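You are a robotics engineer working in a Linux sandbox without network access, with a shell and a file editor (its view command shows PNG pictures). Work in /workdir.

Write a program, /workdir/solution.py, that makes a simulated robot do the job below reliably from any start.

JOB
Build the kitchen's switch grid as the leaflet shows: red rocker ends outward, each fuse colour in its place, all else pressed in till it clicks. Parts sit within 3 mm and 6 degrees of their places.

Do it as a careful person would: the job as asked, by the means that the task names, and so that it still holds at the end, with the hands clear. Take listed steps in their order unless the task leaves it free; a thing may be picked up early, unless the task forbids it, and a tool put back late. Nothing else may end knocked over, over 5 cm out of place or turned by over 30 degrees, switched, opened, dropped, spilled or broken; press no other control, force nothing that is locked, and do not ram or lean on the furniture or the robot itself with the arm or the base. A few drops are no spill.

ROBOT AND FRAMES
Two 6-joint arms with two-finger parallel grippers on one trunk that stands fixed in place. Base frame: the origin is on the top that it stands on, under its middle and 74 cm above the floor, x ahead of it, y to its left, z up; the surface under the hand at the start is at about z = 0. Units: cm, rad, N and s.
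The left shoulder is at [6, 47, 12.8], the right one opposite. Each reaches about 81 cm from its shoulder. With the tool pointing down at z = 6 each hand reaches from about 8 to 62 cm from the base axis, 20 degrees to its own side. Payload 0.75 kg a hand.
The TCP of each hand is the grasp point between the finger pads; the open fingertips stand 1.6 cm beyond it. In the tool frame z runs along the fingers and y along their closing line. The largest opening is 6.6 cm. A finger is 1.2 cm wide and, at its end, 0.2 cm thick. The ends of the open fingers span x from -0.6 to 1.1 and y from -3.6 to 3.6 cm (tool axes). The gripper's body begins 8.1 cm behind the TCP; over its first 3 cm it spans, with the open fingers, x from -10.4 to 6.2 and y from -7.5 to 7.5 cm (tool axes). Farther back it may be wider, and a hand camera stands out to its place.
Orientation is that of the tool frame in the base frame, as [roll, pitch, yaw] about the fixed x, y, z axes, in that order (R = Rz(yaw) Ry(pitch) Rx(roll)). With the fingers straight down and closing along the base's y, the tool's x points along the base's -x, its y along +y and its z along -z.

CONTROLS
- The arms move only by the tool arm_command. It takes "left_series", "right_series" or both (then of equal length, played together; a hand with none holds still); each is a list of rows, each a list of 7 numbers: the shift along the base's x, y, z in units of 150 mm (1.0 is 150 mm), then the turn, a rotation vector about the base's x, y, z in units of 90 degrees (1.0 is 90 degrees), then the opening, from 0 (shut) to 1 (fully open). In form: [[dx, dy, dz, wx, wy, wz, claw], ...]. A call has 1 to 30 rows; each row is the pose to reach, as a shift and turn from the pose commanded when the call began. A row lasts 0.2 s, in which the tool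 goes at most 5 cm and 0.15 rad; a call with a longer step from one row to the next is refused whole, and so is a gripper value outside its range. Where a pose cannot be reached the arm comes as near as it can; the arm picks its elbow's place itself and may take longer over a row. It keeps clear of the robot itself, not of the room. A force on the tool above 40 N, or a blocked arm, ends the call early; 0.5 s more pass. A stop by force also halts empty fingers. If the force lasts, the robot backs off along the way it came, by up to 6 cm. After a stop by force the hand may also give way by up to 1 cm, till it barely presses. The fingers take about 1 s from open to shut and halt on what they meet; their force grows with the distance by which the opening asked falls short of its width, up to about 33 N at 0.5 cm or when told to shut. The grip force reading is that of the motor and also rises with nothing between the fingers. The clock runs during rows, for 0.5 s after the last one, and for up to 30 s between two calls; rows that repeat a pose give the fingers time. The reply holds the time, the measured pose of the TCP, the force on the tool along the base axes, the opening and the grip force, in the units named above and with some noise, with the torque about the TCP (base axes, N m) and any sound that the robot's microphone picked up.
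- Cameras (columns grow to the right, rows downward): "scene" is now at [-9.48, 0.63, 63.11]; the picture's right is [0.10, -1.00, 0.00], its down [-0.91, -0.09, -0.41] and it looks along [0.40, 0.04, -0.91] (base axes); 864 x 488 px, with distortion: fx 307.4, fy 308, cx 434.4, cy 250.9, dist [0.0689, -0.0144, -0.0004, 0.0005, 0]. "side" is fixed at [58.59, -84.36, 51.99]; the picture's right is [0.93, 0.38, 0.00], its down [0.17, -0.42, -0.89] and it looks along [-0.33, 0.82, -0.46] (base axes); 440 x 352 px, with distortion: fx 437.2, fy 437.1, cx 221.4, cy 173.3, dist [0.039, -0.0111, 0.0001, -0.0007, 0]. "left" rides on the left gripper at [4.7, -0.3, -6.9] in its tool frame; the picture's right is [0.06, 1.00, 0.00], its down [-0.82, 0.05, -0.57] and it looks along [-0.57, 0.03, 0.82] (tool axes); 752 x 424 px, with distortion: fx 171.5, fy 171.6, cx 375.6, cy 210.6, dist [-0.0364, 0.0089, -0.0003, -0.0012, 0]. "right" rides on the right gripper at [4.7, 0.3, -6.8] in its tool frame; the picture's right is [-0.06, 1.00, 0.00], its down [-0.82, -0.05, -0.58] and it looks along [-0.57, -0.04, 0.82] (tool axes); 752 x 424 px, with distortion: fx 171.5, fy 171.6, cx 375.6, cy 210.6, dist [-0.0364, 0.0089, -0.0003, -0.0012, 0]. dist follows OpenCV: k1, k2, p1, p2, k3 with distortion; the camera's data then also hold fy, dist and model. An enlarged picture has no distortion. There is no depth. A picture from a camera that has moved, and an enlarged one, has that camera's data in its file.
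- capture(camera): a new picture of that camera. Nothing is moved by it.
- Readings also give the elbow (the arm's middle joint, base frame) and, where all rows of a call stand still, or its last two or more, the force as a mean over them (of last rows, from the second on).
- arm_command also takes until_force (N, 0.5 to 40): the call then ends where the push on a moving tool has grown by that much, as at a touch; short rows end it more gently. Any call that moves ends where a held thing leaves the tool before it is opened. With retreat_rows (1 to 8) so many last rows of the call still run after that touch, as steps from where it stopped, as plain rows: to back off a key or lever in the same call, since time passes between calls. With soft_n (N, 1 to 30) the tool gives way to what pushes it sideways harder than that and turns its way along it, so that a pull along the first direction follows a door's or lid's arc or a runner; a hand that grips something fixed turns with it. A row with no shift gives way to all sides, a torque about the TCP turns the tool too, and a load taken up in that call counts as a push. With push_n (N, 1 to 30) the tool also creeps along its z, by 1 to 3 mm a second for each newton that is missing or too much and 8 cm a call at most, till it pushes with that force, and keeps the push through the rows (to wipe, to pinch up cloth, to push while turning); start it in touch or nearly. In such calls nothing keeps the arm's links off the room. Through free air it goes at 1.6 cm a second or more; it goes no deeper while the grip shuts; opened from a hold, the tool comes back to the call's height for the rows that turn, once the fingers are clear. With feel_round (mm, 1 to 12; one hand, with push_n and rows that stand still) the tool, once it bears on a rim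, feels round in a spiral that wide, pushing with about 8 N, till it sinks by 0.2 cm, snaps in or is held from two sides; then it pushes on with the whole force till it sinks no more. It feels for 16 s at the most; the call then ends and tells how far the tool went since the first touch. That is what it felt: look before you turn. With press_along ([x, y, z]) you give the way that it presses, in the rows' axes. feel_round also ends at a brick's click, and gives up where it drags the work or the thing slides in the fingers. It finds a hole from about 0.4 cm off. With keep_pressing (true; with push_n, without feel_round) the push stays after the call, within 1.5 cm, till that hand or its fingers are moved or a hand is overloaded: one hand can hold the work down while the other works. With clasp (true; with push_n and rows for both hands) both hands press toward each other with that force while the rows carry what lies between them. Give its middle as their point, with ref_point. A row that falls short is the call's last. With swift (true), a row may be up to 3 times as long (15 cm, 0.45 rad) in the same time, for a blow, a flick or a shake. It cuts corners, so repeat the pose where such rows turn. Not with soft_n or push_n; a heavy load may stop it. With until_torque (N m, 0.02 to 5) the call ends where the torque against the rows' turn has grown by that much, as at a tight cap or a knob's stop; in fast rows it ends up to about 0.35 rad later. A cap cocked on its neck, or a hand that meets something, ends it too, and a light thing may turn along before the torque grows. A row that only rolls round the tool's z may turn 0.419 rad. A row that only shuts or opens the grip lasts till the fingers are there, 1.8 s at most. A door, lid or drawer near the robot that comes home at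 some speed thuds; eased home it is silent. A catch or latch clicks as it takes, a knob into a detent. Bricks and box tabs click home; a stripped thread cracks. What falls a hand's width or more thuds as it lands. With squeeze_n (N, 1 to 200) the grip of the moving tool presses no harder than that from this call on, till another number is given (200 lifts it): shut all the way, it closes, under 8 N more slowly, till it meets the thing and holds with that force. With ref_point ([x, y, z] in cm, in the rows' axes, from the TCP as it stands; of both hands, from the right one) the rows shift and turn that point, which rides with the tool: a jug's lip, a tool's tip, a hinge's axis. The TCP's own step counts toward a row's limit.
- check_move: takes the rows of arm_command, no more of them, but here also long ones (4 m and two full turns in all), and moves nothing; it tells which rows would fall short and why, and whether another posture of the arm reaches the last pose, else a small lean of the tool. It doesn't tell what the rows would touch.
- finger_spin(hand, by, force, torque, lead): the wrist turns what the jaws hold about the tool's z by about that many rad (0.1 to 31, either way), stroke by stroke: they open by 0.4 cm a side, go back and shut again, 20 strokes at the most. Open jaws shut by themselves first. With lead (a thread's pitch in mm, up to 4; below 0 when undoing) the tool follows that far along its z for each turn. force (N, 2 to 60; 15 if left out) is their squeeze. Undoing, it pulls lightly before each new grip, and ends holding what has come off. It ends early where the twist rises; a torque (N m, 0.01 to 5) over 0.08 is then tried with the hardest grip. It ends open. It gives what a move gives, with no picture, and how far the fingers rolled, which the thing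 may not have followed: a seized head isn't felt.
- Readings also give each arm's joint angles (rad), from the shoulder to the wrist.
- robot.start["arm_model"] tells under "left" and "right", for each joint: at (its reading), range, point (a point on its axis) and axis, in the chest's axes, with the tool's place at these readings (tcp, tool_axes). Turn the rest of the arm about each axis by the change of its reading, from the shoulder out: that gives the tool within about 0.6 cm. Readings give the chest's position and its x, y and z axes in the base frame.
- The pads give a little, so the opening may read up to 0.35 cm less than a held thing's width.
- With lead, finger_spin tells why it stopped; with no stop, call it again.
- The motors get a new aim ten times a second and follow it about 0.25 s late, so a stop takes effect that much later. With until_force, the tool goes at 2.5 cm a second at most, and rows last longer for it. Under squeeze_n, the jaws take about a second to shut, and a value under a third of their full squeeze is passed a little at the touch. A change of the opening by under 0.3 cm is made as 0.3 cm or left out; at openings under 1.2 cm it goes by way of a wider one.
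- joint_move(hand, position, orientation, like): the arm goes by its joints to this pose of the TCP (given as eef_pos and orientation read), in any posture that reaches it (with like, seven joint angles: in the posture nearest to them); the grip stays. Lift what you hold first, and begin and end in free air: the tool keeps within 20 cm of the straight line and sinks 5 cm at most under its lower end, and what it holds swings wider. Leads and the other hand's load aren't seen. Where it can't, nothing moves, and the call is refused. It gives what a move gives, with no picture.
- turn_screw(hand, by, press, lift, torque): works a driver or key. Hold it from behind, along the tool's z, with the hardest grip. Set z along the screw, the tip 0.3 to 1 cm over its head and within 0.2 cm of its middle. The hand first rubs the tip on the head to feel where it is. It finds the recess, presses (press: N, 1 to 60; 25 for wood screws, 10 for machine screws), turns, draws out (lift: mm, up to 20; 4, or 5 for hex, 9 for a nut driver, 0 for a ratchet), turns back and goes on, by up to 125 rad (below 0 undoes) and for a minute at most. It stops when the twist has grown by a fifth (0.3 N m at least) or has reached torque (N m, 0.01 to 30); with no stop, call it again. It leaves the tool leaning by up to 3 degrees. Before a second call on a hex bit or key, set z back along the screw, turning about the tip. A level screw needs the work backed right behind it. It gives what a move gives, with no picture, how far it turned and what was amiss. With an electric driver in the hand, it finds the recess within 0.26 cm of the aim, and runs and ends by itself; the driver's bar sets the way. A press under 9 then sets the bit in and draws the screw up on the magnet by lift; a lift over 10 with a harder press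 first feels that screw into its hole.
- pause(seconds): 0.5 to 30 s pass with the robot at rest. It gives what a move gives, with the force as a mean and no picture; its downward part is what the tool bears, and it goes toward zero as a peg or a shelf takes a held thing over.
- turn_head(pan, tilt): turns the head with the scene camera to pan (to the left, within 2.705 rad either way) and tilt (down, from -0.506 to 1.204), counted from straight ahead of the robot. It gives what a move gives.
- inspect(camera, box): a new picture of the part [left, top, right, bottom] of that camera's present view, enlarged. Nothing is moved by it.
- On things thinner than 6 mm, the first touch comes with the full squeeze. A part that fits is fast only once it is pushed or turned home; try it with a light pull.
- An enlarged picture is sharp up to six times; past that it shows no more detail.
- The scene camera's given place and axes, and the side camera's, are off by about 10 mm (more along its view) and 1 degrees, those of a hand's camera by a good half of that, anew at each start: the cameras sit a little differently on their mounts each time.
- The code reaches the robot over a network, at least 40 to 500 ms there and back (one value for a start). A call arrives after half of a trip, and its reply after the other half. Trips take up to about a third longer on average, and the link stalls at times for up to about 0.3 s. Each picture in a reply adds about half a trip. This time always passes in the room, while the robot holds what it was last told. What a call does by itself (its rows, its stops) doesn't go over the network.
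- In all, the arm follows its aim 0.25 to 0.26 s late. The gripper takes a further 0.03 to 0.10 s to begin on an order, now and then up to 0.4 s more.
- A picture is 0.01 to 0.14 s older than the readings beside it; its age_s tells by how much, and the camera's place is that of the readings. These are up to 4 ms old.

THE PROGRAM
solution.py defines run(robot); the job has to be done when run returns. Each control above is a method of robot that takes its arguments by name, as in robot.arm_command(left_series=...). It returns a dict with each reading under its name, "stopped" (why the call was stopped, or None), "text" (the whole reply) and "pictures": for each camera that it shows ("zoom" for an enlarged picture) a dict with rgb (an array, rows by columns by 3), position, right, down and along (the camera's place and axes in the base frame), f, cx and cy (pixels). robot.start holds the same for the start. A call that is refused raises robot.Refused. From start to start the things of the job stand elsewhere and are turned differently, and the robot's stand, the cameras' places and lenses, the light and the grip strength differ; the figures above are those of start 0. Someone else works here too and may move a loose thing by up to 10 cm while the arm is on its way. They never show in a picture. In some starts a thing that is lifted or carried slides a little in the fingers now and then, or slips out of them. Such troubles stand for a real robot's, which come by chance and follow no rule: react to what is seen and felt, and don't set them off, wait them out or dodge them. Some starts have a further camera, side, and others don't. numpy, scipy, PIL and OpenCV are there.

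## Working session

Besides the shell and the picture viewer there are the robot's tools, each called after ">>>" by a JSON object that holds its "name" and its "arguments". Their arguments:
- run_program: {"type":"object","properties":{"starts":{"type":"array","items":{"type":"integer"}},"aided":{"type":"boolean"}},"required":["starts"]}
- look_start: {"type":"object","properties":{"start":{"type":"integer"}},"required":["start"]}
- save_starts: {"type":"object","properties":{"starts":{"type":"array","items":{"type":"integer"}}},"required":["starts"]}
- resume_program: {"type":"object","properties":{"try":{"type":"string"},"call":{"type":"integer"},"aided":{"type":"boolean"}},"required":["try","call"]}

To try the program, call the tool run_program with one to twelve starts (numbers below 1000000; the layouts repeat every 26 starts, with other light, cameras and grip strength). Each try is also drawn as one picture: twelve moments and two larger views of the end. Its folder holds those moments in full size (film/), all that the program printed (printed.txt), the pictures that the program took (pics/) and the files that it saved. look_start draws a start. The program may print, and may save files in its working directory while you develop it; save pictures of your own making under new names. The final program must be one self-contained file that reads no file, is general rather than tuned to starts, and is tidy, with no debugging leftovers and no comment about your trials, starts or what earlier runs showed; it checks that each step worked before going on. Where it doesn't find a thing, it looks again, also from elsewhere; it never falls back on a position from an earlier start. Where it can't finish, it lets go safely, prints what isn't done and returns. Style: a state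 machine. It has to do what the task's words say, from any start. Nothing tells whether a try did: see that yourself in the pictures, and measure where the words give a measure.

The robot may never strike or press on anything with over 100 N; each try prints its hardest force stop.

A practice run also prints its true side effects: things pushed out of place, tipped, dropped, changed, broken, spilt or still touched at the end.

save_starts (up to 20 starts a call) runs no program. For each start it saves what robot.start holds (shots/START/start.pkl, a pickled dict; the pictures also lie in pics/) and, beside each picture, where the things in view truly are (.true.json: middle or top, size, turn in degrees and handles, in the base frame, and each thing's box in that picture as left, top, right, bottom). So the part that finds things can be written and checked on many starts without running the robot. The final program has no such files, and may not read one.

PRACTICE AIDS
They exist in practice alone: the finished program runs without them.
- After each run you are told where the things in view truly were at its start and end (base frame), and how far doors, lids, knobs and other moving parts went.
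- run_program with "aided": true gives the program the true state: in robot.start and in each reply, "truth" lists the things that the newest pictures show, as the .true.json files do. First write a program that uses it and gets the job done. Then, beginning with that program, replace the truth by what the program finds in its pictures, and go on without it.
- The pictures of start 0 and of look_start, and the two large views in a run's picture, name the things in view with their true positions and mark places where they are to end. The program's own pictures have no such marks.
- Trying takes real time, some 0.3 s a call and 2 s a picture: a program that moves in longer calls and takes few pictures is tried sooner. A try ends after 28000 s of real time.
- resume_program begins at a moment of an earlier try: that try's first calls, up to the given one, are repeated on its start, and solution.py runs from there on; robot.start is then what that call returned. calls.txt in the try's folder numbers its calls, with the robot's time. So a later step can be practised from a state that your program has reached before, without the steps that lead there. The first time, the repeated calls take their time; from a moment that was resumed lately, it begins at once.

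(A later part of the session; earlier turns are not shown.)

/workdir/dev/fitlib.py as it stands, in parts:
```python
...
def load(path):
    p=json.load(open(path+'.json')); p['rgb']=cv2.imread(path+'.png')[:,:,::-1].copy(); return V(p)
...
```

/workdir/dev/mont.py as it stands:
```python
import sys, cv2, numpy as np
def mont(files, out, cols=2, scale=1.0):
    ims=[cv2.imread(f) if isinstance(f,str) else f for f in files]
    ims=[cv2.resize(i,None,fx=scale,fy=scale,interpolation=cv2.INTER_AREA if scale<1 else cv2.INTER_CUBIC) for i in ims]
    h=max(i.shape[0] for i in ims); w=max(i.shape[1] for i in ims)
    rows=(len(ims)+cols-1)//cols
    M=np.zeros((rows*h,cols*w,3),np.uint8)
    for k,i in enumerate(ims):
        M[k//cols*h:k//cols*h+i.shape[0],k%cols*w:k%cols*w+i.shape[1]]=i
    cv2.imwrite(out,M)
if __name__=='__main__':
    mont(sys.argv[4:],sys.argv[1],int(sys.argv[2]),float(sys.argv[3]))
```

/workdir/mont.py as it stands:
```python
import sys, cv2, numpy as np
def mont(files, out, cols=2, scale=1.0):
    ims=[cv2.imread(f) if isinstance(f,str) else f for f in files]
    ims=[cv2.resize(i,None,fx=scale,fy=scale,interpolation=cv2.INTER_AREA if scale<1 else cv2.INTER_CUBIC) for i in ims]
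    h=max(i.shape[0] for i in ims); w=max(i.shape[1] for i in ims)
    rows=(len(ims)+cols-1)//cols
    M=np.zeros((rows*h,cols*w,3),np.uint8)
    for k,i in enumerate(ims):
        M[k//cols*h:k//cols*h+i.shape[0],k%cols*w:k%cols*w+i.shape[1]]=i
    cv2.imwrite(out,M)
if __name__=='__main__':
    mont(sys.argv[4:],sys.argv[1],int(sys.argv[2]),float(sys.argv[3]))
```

View /workdir/v/a.png

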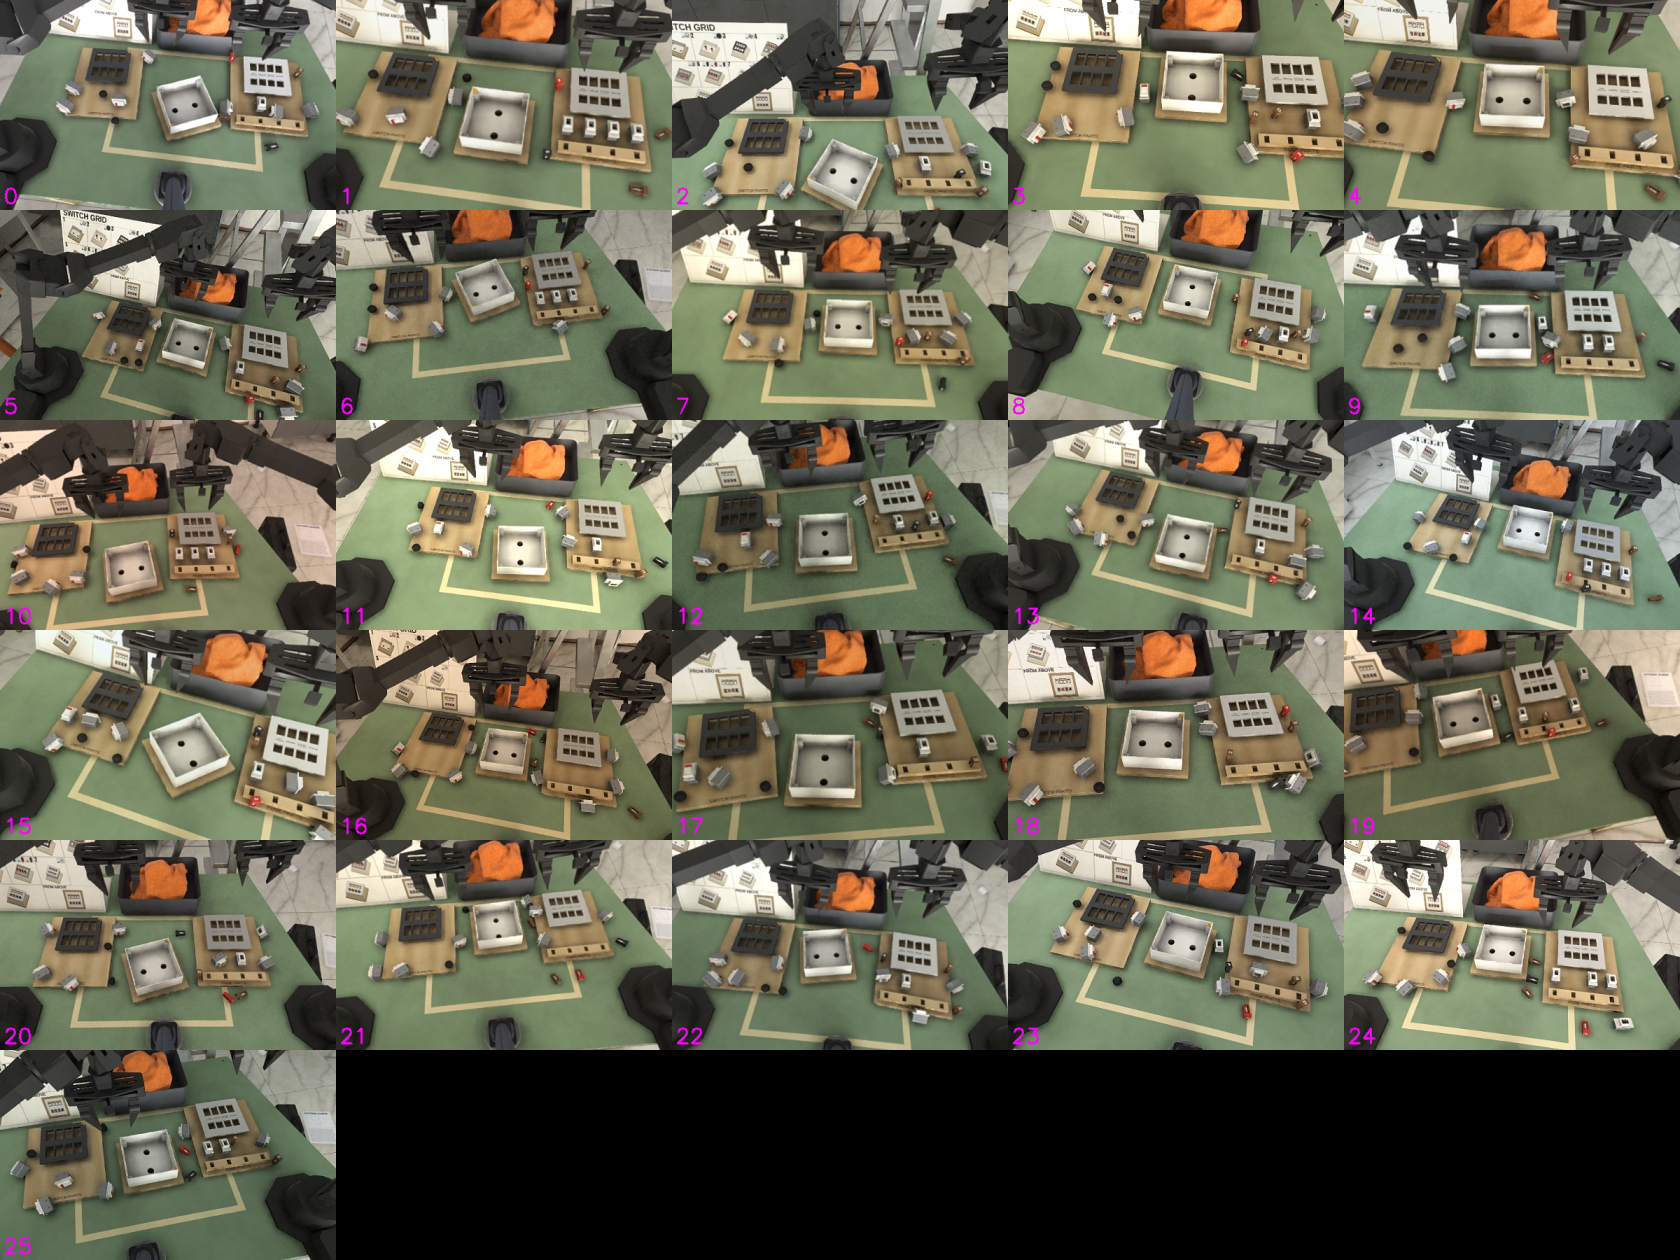

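```bash
cd /workdir; cat > dev/c1.py <<'E'
import pickle,cv2,numpy as np
for n in range(26):
    s=pickle.load(open(f'shots/{n}/start.pkl','rb'))
    out=[]
    for c in ('scene','left','right'):
        im=cv2.GaussianBlur(s['pictures'][c]['rgb'].astype(np.float32),(0,0),1.5)+4
        L=np.log(im); u=L[...,0]-L[...,1]; v=L[...,2]-L[...,1]
        g=(u+v<-0.25)&(u<0.04)&(im[...,1]>50)
        m=np.median(im[g],0); mu,mv=np.median(u[g]),np.median(v[g])
        du,dv=u-mu,v-mv
        w=(np.hypot(du-0.38,dv+0.13)<0.13)&(im[...,1]>50)
        k=(np.hypot(du-0.19,dv-0.18)<0.1)&(im[...,1]>m[1]*1.2)&(im.max(2)<250)
        out.append('%3d(%.2f %.2f) w%.2f(%.2f %.2f) k(%.2f %.2f)'%(m[1],mu,mv,np.median(im[...,1][w])/m[1],np.median(du[w]),np.median(dv[w]),np.median(du[k]),np.median(dv[k])))
    print('%2d'%n,' | '.join(out))
E
python dev/c1.py 2>/dev/null
```

```text
 0 135(-0.15 -0.21) w0.97(0.30 -0.06) k(0.17 0.17) | 115(-0.17 -0.21) w1.00(0.30 -0.06) k(0.16 0.19) | 126(-0.20 -0.18) w0.98(0.30 -0.06) k(0.17 0.18)
 1 136(-0.13 -0.28) w0.93(0.30 -0.06) k(0.16 0.19) | 158(-0.02 -0.32) w0.83(0.29 -0.07) k(0.15 0.19) | 119(-0.23 -0.24) w0.99(0.30 -0.06) k(0.17 0.18)
 2 152(-0.15 -0.24) w0.93(0.29 -0.07) k(0.16 0.19) | 132(-0.19 -0.21) w0.93(0.29 -0.08) k(0.16 0.19) | 145(-0.14 -0.25) w0.97(0.30 -0.07) k(0.17 0.19)
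 3 147(-0.11 -0.32) w0.89(0.30 -0.07) k(0.16 0.19) | 125(-0.13 -0.30) w0.90(0.30 -0.07) k(0.16 0.20) |  94(-0.14 -0.26) w0.96(0.31 -0.07) k(0.16 0.19)
 4 140(-0.11 -0.30) w0.95(0.29 -0.07) k(0.15 0.19) | 130(-0.13 -0.30) w0.94(0.29 -0.06) k(0.16 0.20) | 108(-0.07 -0.33) w1.03(0.30 -0.06) k(0.16 0.20)
 5 109(-0.15 -0.27) w0.91(0.30 -0.06) k(0.17 0.19) | 126(-0.17 -0.26) w0.90(0.30 -0.06) k(0.16 0.21) |  82(-0.17 -0.25) w0.97(0.30 -0.06) k(0.17 0.19)
 6 125(-0.15 -0.26) w0.96(0.30 -0.06) k(0.18 0.19) | 175(-0.12 -0.24) w0.84(0.29 -0.07) k(0.16 0.18) | 147(-0.18 -0.24) w0.97(0.30 -0.06) k(0.17 0.19)
 7 141(-0.12 -0.33) w0.91(0.30 -0.07) k(0.16 0.19) | 171(-0.08 -0.29) w0.83(0.29 -0.07) k(0.15 0.19) | 111(-0.08 -0.34) w0.92(0.31 -0.07) k(0.16 0.20)
 8 149(-0.14 -0.27) w0.88(0.29 -0.07) k(0.17 0.18) | 157(-0.16 -0.26) w0.89(0.28 -0.07) k(0.15 0.20) | 126(-0.17 -0.28) w0.87(0.31 -0.06) k(0.17 0.19)
 9 137(-0.18 -0.24) w0.97(0.30 -0.06) k(0.17 0.18) | 116(-0.18 -0.25) w1.00(0.30 -0.06) k(0.16 0.19) |  95(-0.28 -0.19) w1.03(0.30 -0.06) k(0.18 0.18)
10 133(-0.04 -0.32) w0.90(0.30 -0.06) k(0.17 0.19) | 133(-0.14 -0.26) w0.88(0.29 -0.08) k(0.16 0.19) | 121(-0.19 -0.23) w0.90(0.31 -0.06) k(0.18 0.19)
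11 177(-0.11 -0.31) w0.90(0.29 -0.07) k(0.16 0.18) | 143(-0.12 -0.30) w0.91(0.29 -0.08) k(0.14 0.21) | 144(-0.19 -0.28) w0.96(0.30 -0.07) k(0.17 0.19)
12 105(-0.17 -0.29) w0.96(0.30 -0.06) k(0.17 0.19) | 127(-0.19 -0.28) w0.90(0.30 -0.06) k(0.16 0.20) | 113(-0.28 -0.22) w0.94(0.30 -0.06) k(0.16 0.19)
13 141(-0.14 -0.28) w0.90(0.30 -0.07) k(0.17 0.18) | 127(-0.11 -0.29) w0.87(0.30 -0.07) k(0.15 0.21) | 123(-0.09 -0.30) w0.96(0.30 -0.06) k(0.16 0.19)
14 157(-0.20 -0.17) w0.90(0.29 -0.07) k(0.17 0.16) | 166(-0.16 -0.18) w0.87(0.29 -0.07) k(0.16 0.17) | 130(-0.20 -0.18) w0.86(0.31 -0.06) k(0.18 0.18)
15 149(-0.14 -0.29) w0.85(0.29 -0.07) k(0.15 0.19) | 130(-0.12 -0.32) w0.80(0.30 -0.06) k(0.15 0.22) | 130(-0.13 -0.30) w0.92(0.30 -0.06) k(0.16 0.19)
16 117(-0.05 -0.37) w0.96(0.30 -0.07) k(0.17 0.20) | 128(-0.14 -0.33) w0.97(0.30 -0.07) k(0.16 0.21) | 106(-0.14 -0.25) w0.99(0.31 -0.06) k(0.17 0.19)
17 106(-0.14 -0.31) w0.99(0.31 -0.07) k(0.17 0.19) | 129(-0.16 -0.28) w0.95(0.30 -0.07) k(0.16 0.20) | 101(-0.15 -0.28) w1.01(0.30 -0.07) k(0.17 0.18)
18 119(-0.12 -0.28) w0.99(0.30 -0.07) k(0.16 0.19) | 135(-0.14 -0.26) w0.95(0.30 -0.07) k(0.16 0.20) | 109(-0.12 -0.28) w1.02(0.30 -0.07) k(0.17 0.19)
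19 103(-0.07 -0.33) w0.98(0.30 -0.06) k(0.16 0.19) | 107(-0.12 -0.32) w0.97(0.30 -0.06) k(0.15 0.21) |  92(-0.12 -0.30) w0.99(0.30 -0.06) k(0.16 0.19)
20 129(-0.13 -0.27) w0.93(0.30 -0.06) k(0.17 0.19) | 175(-0.15 -0.23) w0.90(0.29 -0.07) k(0.16 0.18) | 134(-0.16 -0.27) w0.89(0.31 -0.06) k(0.18 0.19)
21 135(-0.13 -0.29) w1.01(0.30 -0.07) k(0.17 0.18) | 164(-0.08 -0.31) w0.95(0.29 -0.07) k(0.15 0.20) | 123(-0.15 -0.28) w1.03(0.30 -0.07) k(0.17 0.20)
22 123(-0.16 -0.25) w0.94(0.30 -0.06) k(0.17 0.18) | 127(-0.16 -0.23) w0.90(0.30 -0.06) k(0.16 0.19) | 102(-0.17 -0.23) w1.00(0.30 -0.06) k(0.17 0.19)
23 144(-0.15 -0.24) w0.87(0.30 -0.06) k(0.17 0.18) | 156(-0.11 -0.26) w0.84(0.29 -0.07) k(0.15 0.19) | 139(-0.14 -0.25) w0.91(0.30 -0.06) k(0.17 0.19)
24 162(-0.12 -0.24) w0.89(0.29 -0.07) k(0.15 0.17) | 154(-0.10 -0.24) w0.88(0.29 -0.07) k(0.15 0.19) | 125(-0.13 -0.26) w0.85(0.31 -0.06) k(0.17 0.20)
25 110(-0.18 -0.25) w0.99(0.31 -0.07) k(0.17 0.18) | 132(-0.14 -0.26) w0.88(0.30 -0.07) k(0.15 0.21) |  81(-0.12 -0.27) w0.92(0.31 -0.07) k(0.17 0.19)
```

```bash
cd /workdir; cat > dev/f0.py <<'E'
import pickle,cv2,numpy as np,sys
sys.path.insert(0,'dev'); from mont import mont
d=pickle.load(open('runs/005_start0/log.pkl','rb'))
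ims=[]
for i,l in enumerate(d['log'][:16]):
    p=l['reply'].get('pictures') or {}
    print(i+1,l['name'],l['tag'],{k:v for k,v in l['args'].items() if 'series' not in k},l['state']['left_grip_width'],list(p))
    if 'zoom' in p: ims.append(p['zoom']['rgb'][:,:,::-1])
d=pickle.load(open('runs/007_start8/log.pkl','rb'))
ims+=[l['reply']['pictures']['zoom']['rgb'][:,:,::-1] for l in d['log'] if l['tag']=='gripper']
mont([np.clip(255*(i/255.)**0.6,0,255).astype(np.uint8) for i in ims],'v/a.png',2,1)
E
python dev/f0.py
```

```text
1 arm_command None {} 6.6 []
2 arm_command None {} 6.6 []
3 capture fing1 {'camera': 'left'} 6.6 ['left']
4 inspect fing1 {'camera': 'left', 'box': [250, 120, 500, 262]} 6.6 ['zoom']
5 arm_command None {} 4.01 []
6 capture fing0.6 {'camera': 'left'} 4.01 ['left']
7 inspect fing0.6 {'camera': 'left', 'box': [250, 120, 500, 262]} 4.01 ['zoom']
8 arm_command None {} 1.99 []
9 capture fing0.3 {'camera': 'left'} 1.99 ['left']
10 inspect fing0.3 {'camera': 'left', 'box': [250, 120, 500, 262]} 1.99 ['zoom']
11 arm_command None {} 0.0 []
12 capture fing0 {'camera': 'left'} 0.0 ['left']
13 inspect fing0 {'camera': 'left', 'box': [250, 120, 500, 262]} 0.0 ['zoom']
14 arm_command None {} 6.6 []
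15 arm_command None {} 6.6 []
16 arm_command None {} 6.6 []
```

View /workdir/v/a.png

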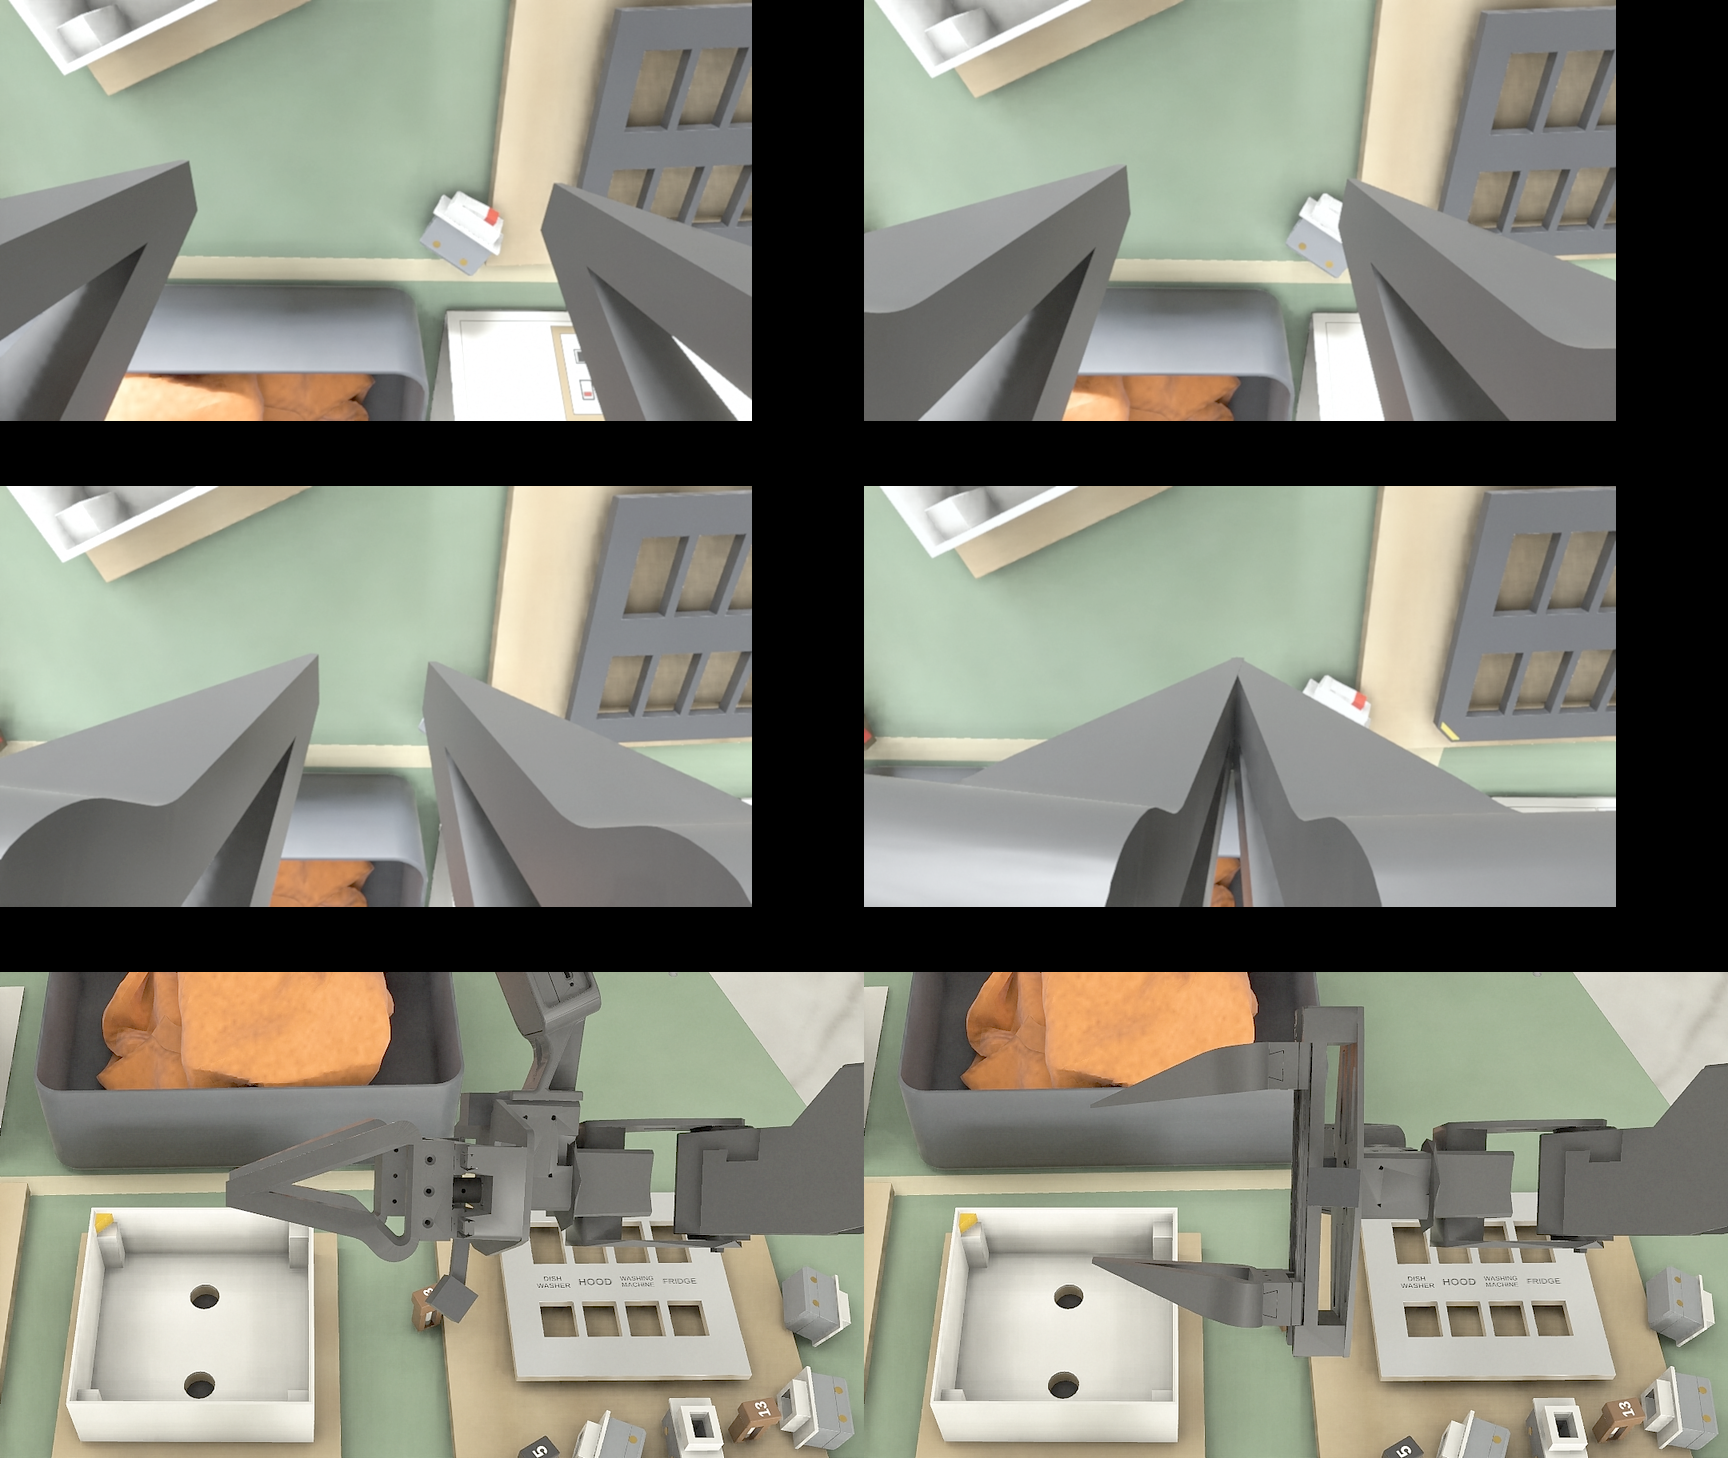

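```bash
cd /workdir; cat dev/m1.py dev/m2.py dev/m3.py; python - <<'E'
import pickle,numpy as np
for n in (7,8):
    d=pickle.load(open(f'/workdir/runs/007_start{n}/log.pkl','rb'))
    print([ (i,l['tag']) for i,l in enumerate(d['log'])][:12], list(d['start']))
s=pickle.load(open('/workdir/shots/7/start.pkl','rb')); print(list(s)); print({k:v for k,v in s['pictures']['left'].items() if k!='rgb'})
import json; t=json.load(open('/workdir/shots/7/pics/000_scene.true.json')); print(json.dumps(t)[:1500])
E
python mont.py v/a.png 3 0.8 runs/005_start0/pics/{041,045,050,054,057,061}_zoom.png
```

```text
from fitlib import *
from mont import mont
def housing(p):
    W,t,top=p['W'],p['t'],6.7; I=W/2-t
    s=[prism(centred(18,18),0,p['base'],1)]
    s+=pierced(W,-W/2,W/2,[([0],0,2*I,2*I)],p['base'],p['top'],2)
    s+=[prism(centred(2*I,2*I),p['base'],p['floor'],2)]
    for a in (-1,1):
        for b in (-1,1):
            c=I-p['post']/2; s.append(prism(centred(p['post'],p['post'],a*c,b*c),p['floor'],p['pz'],2))
        s.append(prism(circle(p['hd'],a*p['hx'],p['hy']),p['floor']-0.01,p['floor']+0.001,3))
    return Shape(s,0.3)
par=dict(W=14.6,t=0.3,base=1.2,top=6.7,floor=1.5,post=1.2,pz=5.9,hd=2.0,hx=3.2,hy=0)
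if __name__=='__main__':
    v=load('/workdir/runs/003_start0/pics/011_zoom')
    S=housing(par); w=7.3
    T=pnp(v,[(w,w,6.7),(w,-w,6.7),(-w,-w,6.7),(-w,w,6.7),(9,-9,1.2),(-9,9,1.2)],[(379,423),(262,153),(549,59),(694,311),(226,194),(726,380)])
    print(v.T@T)
    views=[[v,T,None]]
    for s,(x,y,yaw) in {1:(27.8,8.1,-1),2:(26,-1,63),3:(32.9,-1.5,179),4:(31.3,3.3,-87),5:(28.8,4.1,-92),6:(35.5,-1.8,108)}.items():
        v=load(f'/workdir/runs/006_start{s}/pics/007_zoom'); T=inv(v.T)@level(x,y,0,np.radians(yaw))
        best=max((fit(v,S,nudged(T,np.r_[a,b,0,0,0,0]),(16,12,8,5,3)) for a in np.arange(-2,2.1,1) for b in np.arange(-2,2.1,1)),key=lambda r:r[1])
        print(s,best[1:],offset(v.T@best[0],v.T@T).round(3)); views.append([v,best[0],None])
    par=bundle(housing,par,views,['W','t','floor','post','pz','hd','hx','hy'],(12,8,6,4,3,3))
    mont([draw(v,[(housing(par),T)],1,(560,480)) for v,T,_ in views[:3]],'/workdir/v/a.png',3)
from m1 import *
par.update(W=14.7,t=0.3,floor=1.8,base=1.5,pz=5.4,post=1.25,hx=3.4)
S=housing(par); views=[]
def multi(v,S,T,amp,n,mask=None,rngs=(16,12,8,5,3,2),seed=0):
    g=np.random.default_rng(seed); best=None
    for k in range(n):
        T1=pose(g.normal(size=3)*amp[0],rot(g.normal(size=3)*amp[1]))@T
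        try: r=fit(v,S,T1,rngs,mask)
        except Exception: continue
        if best is None or r[1]>best[1]: best=r
    for k in range(n//2):
        r=fit(v,S,nudged(best[0],g.normal(size=6)*[.1,.1,.2,.01,.01,.01]),(4,3,2,2),mask)
        if r[1]>best[1]: best=r
    return best
if __name__=='__main__':
    for s,(x,y,yaw) in {3:(32.9,-1.5,179),4:(31.3,3.3,-87),5:(28.8,4.1,-92),6:(35.5,-1.8,108)}.items():
        v=load(f'/workdir/runs/006_start{s}/pics/007_zoom'); T=inv(v.T)@level(x,y,0,np.radians(yaw))
        best=multi(v,S,T,(1,0.005),20); views.append([v,best[0],None]); print(s,best[1:])
    for n in (21,26,31,36,41,45):
        v=load(f'/workdir/runs/005_start0/pics/{n:03d}_zoom'); mk=fingermask(v); T=inv(v.T)@level(25.8,-1.3,0,np.radians(114))
        best=multi(v,S,T,(0.5,0.03),30,mk); views.append([v,best[0],mk]); print(n,best[1:],offset(level(25.8,-1.3,0,np.radians(114))@inv(best[0]),v.T).round(3))
    par=bundle(housing,par,views,['W','t','floor','base','post','pz','hd','hx','hy'],(2,2,2,2,2,2,2,2))
    mont([draw(v,[(housing(par),T)],1,(560,420)) for v,T,_ in views[2:8]],'/workdir/v/a.png',3)
from m2 import *
P5='/workdir/runs/005_start0/pics/%03d_zoom'
def xs(p): return [(k-1.5)*p['pitch'] for k in range(4)]
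def frame(p):
    W=p['W']; s=pierced(W,-W/2,W/2,[(xs(p),-p['ry'],p['ww'],p['wl']),(xs(p),p['ry'],p['ww'],p['wl'])],-p['th'],0,4)
    y=p['ry']+p['wl']/2; c=p['cut']
    s[-1]=prism([(-W/2,y),(W/2,y),(W/2,W/2-c),(W/2-c,W/2),(-W/2,W/2)],-p['th'],0,4)
    return Shape(s,0.2)
def plate(p):
    W=p['W']; return Shape(pierced(W,-W/2,W/2,[(xs(p),-p['ry'],p['ww'],p['wl']),(xs(p),p['ry2'],p['ww'],p['wl2'])],-p['th'],0,2),0.2)
if __name__=='__main__':
    par=dict(W=13.9,pitch=2.7,ry=3.1,ww=2.25,wl=4.05,th=0.8,cut=1.1); S=frame(par); views=[]; w=6.95
    v=load(P5%54); T=pnp(v,[(-w,-w,0),(w,-w,0),(-w,w,0),(w,w-1.1,0)],[(517,60),(226,71),(473,311),(273,300)]); views.append([v,T,fingermask(v)])
    T0=v.T@T
    for n in (57,61):
        v=load(P5%n); mk=fingermask(v); b=multi(v,S,inv(v.T)@T0,(0.4,0.02),20,mk); views.append([v,b[0],mk])
    v=load('/workdir/runs/003_start0/pics/012_zoom'); b=multi(v,S,inv(v.T)@T0,(1,0.005),30); views.append([v,b[0],None])
    par=bundle(frame,par,views,['pitch','ry','ww','wl','cut'],(6,5,4,3,2,2,2))
    par=bundle(frame,par,views,['pitch','ry','ww','wl','cut','th'],(2,2,2))
    ims=[draw(v,[(frame(par),T)],1,(560,420)) for v,T,_ in views[:3]]
    par=dict(W=14.6,pitch=2.7,ry=3.1,ry2=3.1,ww=2.25,wl=2.95,wl2=3.55,th=0.6); S=plate(par); views=[]; w=7.3
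    v=load(P5%103); T=pnp(v,[(-w,-w,0),(w,-w,0),(-w,w,0),(w,w,0)],[(494,88),(197,103),(462,335),(266,345)]); views.append([v,T,fingermask(v)])
    T0=v.T@T; print(T0)
    v=load(P5%107); mk=fingermask(v); b=multi(v,S,inv(v.T)@T0,(0.4,0.03),40,mk); views.append([v,b[0],mk])
    v=load('/workdir/runs/003_start0/pics/014_zoom'); b=multi(v,S,inv(v.T)@T0,(1.5,0.005),40); views.append([v,b[0],None])
    par=bundle(plate,par,views,['pitch','ry','ry2','ww','wl','wl2'],(6,5,4,3,2,2,2))
    par=bundle(plate,par,views,['pitch','ry','ry2','ww','wl','wl2','th'],(2,2,2))
    ims+=[draw(v,[(plate(par),T)],1,(560,420)) for v,T,_ in views[:3]]
    mont(ims,'/workdir/v/a.png',3)
[(0, None), (1, None), (2, 'all'), (3, 'survey'), (4, 'survey'), (5, 'survey'), (6, 'long'), (7, 'cal_left'), (8, 'cal_right'), (9, 'small'), (10, 'small'), (11, 'long')] ['stopped', 'text', 'time_s', 'left_eef_pos', 'left_orientation', 'left_ft_force', 'left_moment', 'left_grip_width', 'left_gripper_force', 'left_joint angles', 'left_elbow', 'right_eef_pos', 'right_orientation', 'right_ft_force', 'right_moment', 'right_grip_width', 'right_gripper_force', 'right_joint angles', 'right_elbow', 'chest position', 'chest axes', 'head pan, tilt', 'pictures', 'arm_model']
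[(0, None), (1, None), (2, 'all'), (3, 'survey'), (4, 'survey'), (5, 'survey'), (6, 'long'), (7, 'cal_left'), (8, 'cal_right'), (9, 'small'), (10, 'small'), (11, 'long')] ['stopped', 'text', 'time_s', 'left_eef_pos', 'left_orientation', 'left_ft_force', 'left_moment', 'left_grip_width', 'left_gripper_force', 'left_joint angles', 'left_elbow', 'right_eef_pos', 'right_orientation', 'right_ft_force', 'right_moment', 'right_grip_width', 'right_gripper_force', 'right_joint angles', 'right_elbow', 'chest position', 'chest axes', 'head pan, tilt', 'pictures', 'arm_model']
['stopped', 'text', 'time_s', 'left_eef_pos', 'left_orientation', 'left_ft_force', 'left_moment', 'left_grip_width', 'left_gripper_force', 'left_joint angles', 'left_elbow', 'right_eef_pos', 'right_orientation', 'right_ft_force', 'right_moment', 'right_grip_width', 'right_gripper_force', 'right_joint angles', 'right_elbow', 'chest position', 'chest axes', 'head pan, tilt', 'pictures', 'arm_model']
{'position': array([28.33, 12.29, 31.53]), 'right': array([-0.0551,  0.9983,  0.0164]), 'down': array([0.8251, 0.0363, 0.5638]), 'along': array([ 0.5622,  0.0447, -0.8258]), 'f': 171.5, 'cx': 375.6, 'cy': 210.6, 'fy': 171.6, 'dist': array([-0.0364,  0.0089, -0.0003, -0.0012,  0.    ]), 'model': 'radial', 'age_s': 0.03}
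{"time_s": 0.0, "things": [{"name": "switch housing", "centre": [32.9, -1.8, 3.4], "size": [18.0, 18.0, 6.7], "yaw": -91.0, "tilt": 0, "foot_top_z": [0.0, 6.7], "box": [410, 198, 493, 277]}, {"name": "fuse carrier", "centre": [29.1, -26.4, 3.0], "size": [1.4, 2.0, 3.6], "yaw": -7.0, "tilt": 0, "foot_top_z": [1.2, 4.8], "box": [559, 244, 573, 257]}, {"name": "fuse carrier", "centre": [27.0, -17.4, 3.0], "size": [1.4, 2.0, 3.6], "yaw": 14.0, "tilt": 0, "foot_top_z": [1.2, 4.8], "box": [519, 251, 532, 265]}, {"name": "fuse carrier", "centre": [21.1, -34.9, 3.0], "size": [1.4, 2.0, 3.6], "yaw": -38.0, "tilt": 0, "foot_top_z": [1.2, 4.8], "box": [608, 276, 627, 293]}, {"name": "fuse carrier", "centre": [14.9, -28.5, 0.9], "size": [1.4, 2.0, 3.6], "yaw": -111.0, "tilt": 86, "foot_top_z": [-0.2, 2.1], "box": [580, 308, 592, 329]}, {"name": "cable grommet", "centre": [39.2, 9.0, 0.8], "size": [2.6, 2.6, 1.5], "yaw": 81.0, "tilt": 180, "foot_top_z": [0.0, 1.5], "box": [401, 212, 412, 223]}, {"name": "cable grommet", "centre": [19.9, 19.0, 1.0], "size": [2.6, 2.6, 1.5], "yaw": 7.0, "tilt": 19, "foot_top_z": [-0.2, 2.2], "box": [346, 282, 359, 295]}, {"name": "grid frame", "centre": [40.5, 24.5, 2.5], "size": [13.9, 13.9, 0.8], "yaw": -90.0, "tilt": 0, "foot_top_z": [2.1, 2.9], "box": [305, 183, 374, 232]}, {"name": "switch module", "centre": [27.4, 29.8, 2.4], "size": [2.5, 4.6, 3.9], "yaw": -37.0, "tilt": 86, "foot_top_z": [1.0, 3.8], "box": [295, 241, 321, 265]}, {"name": "fuse holde
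```

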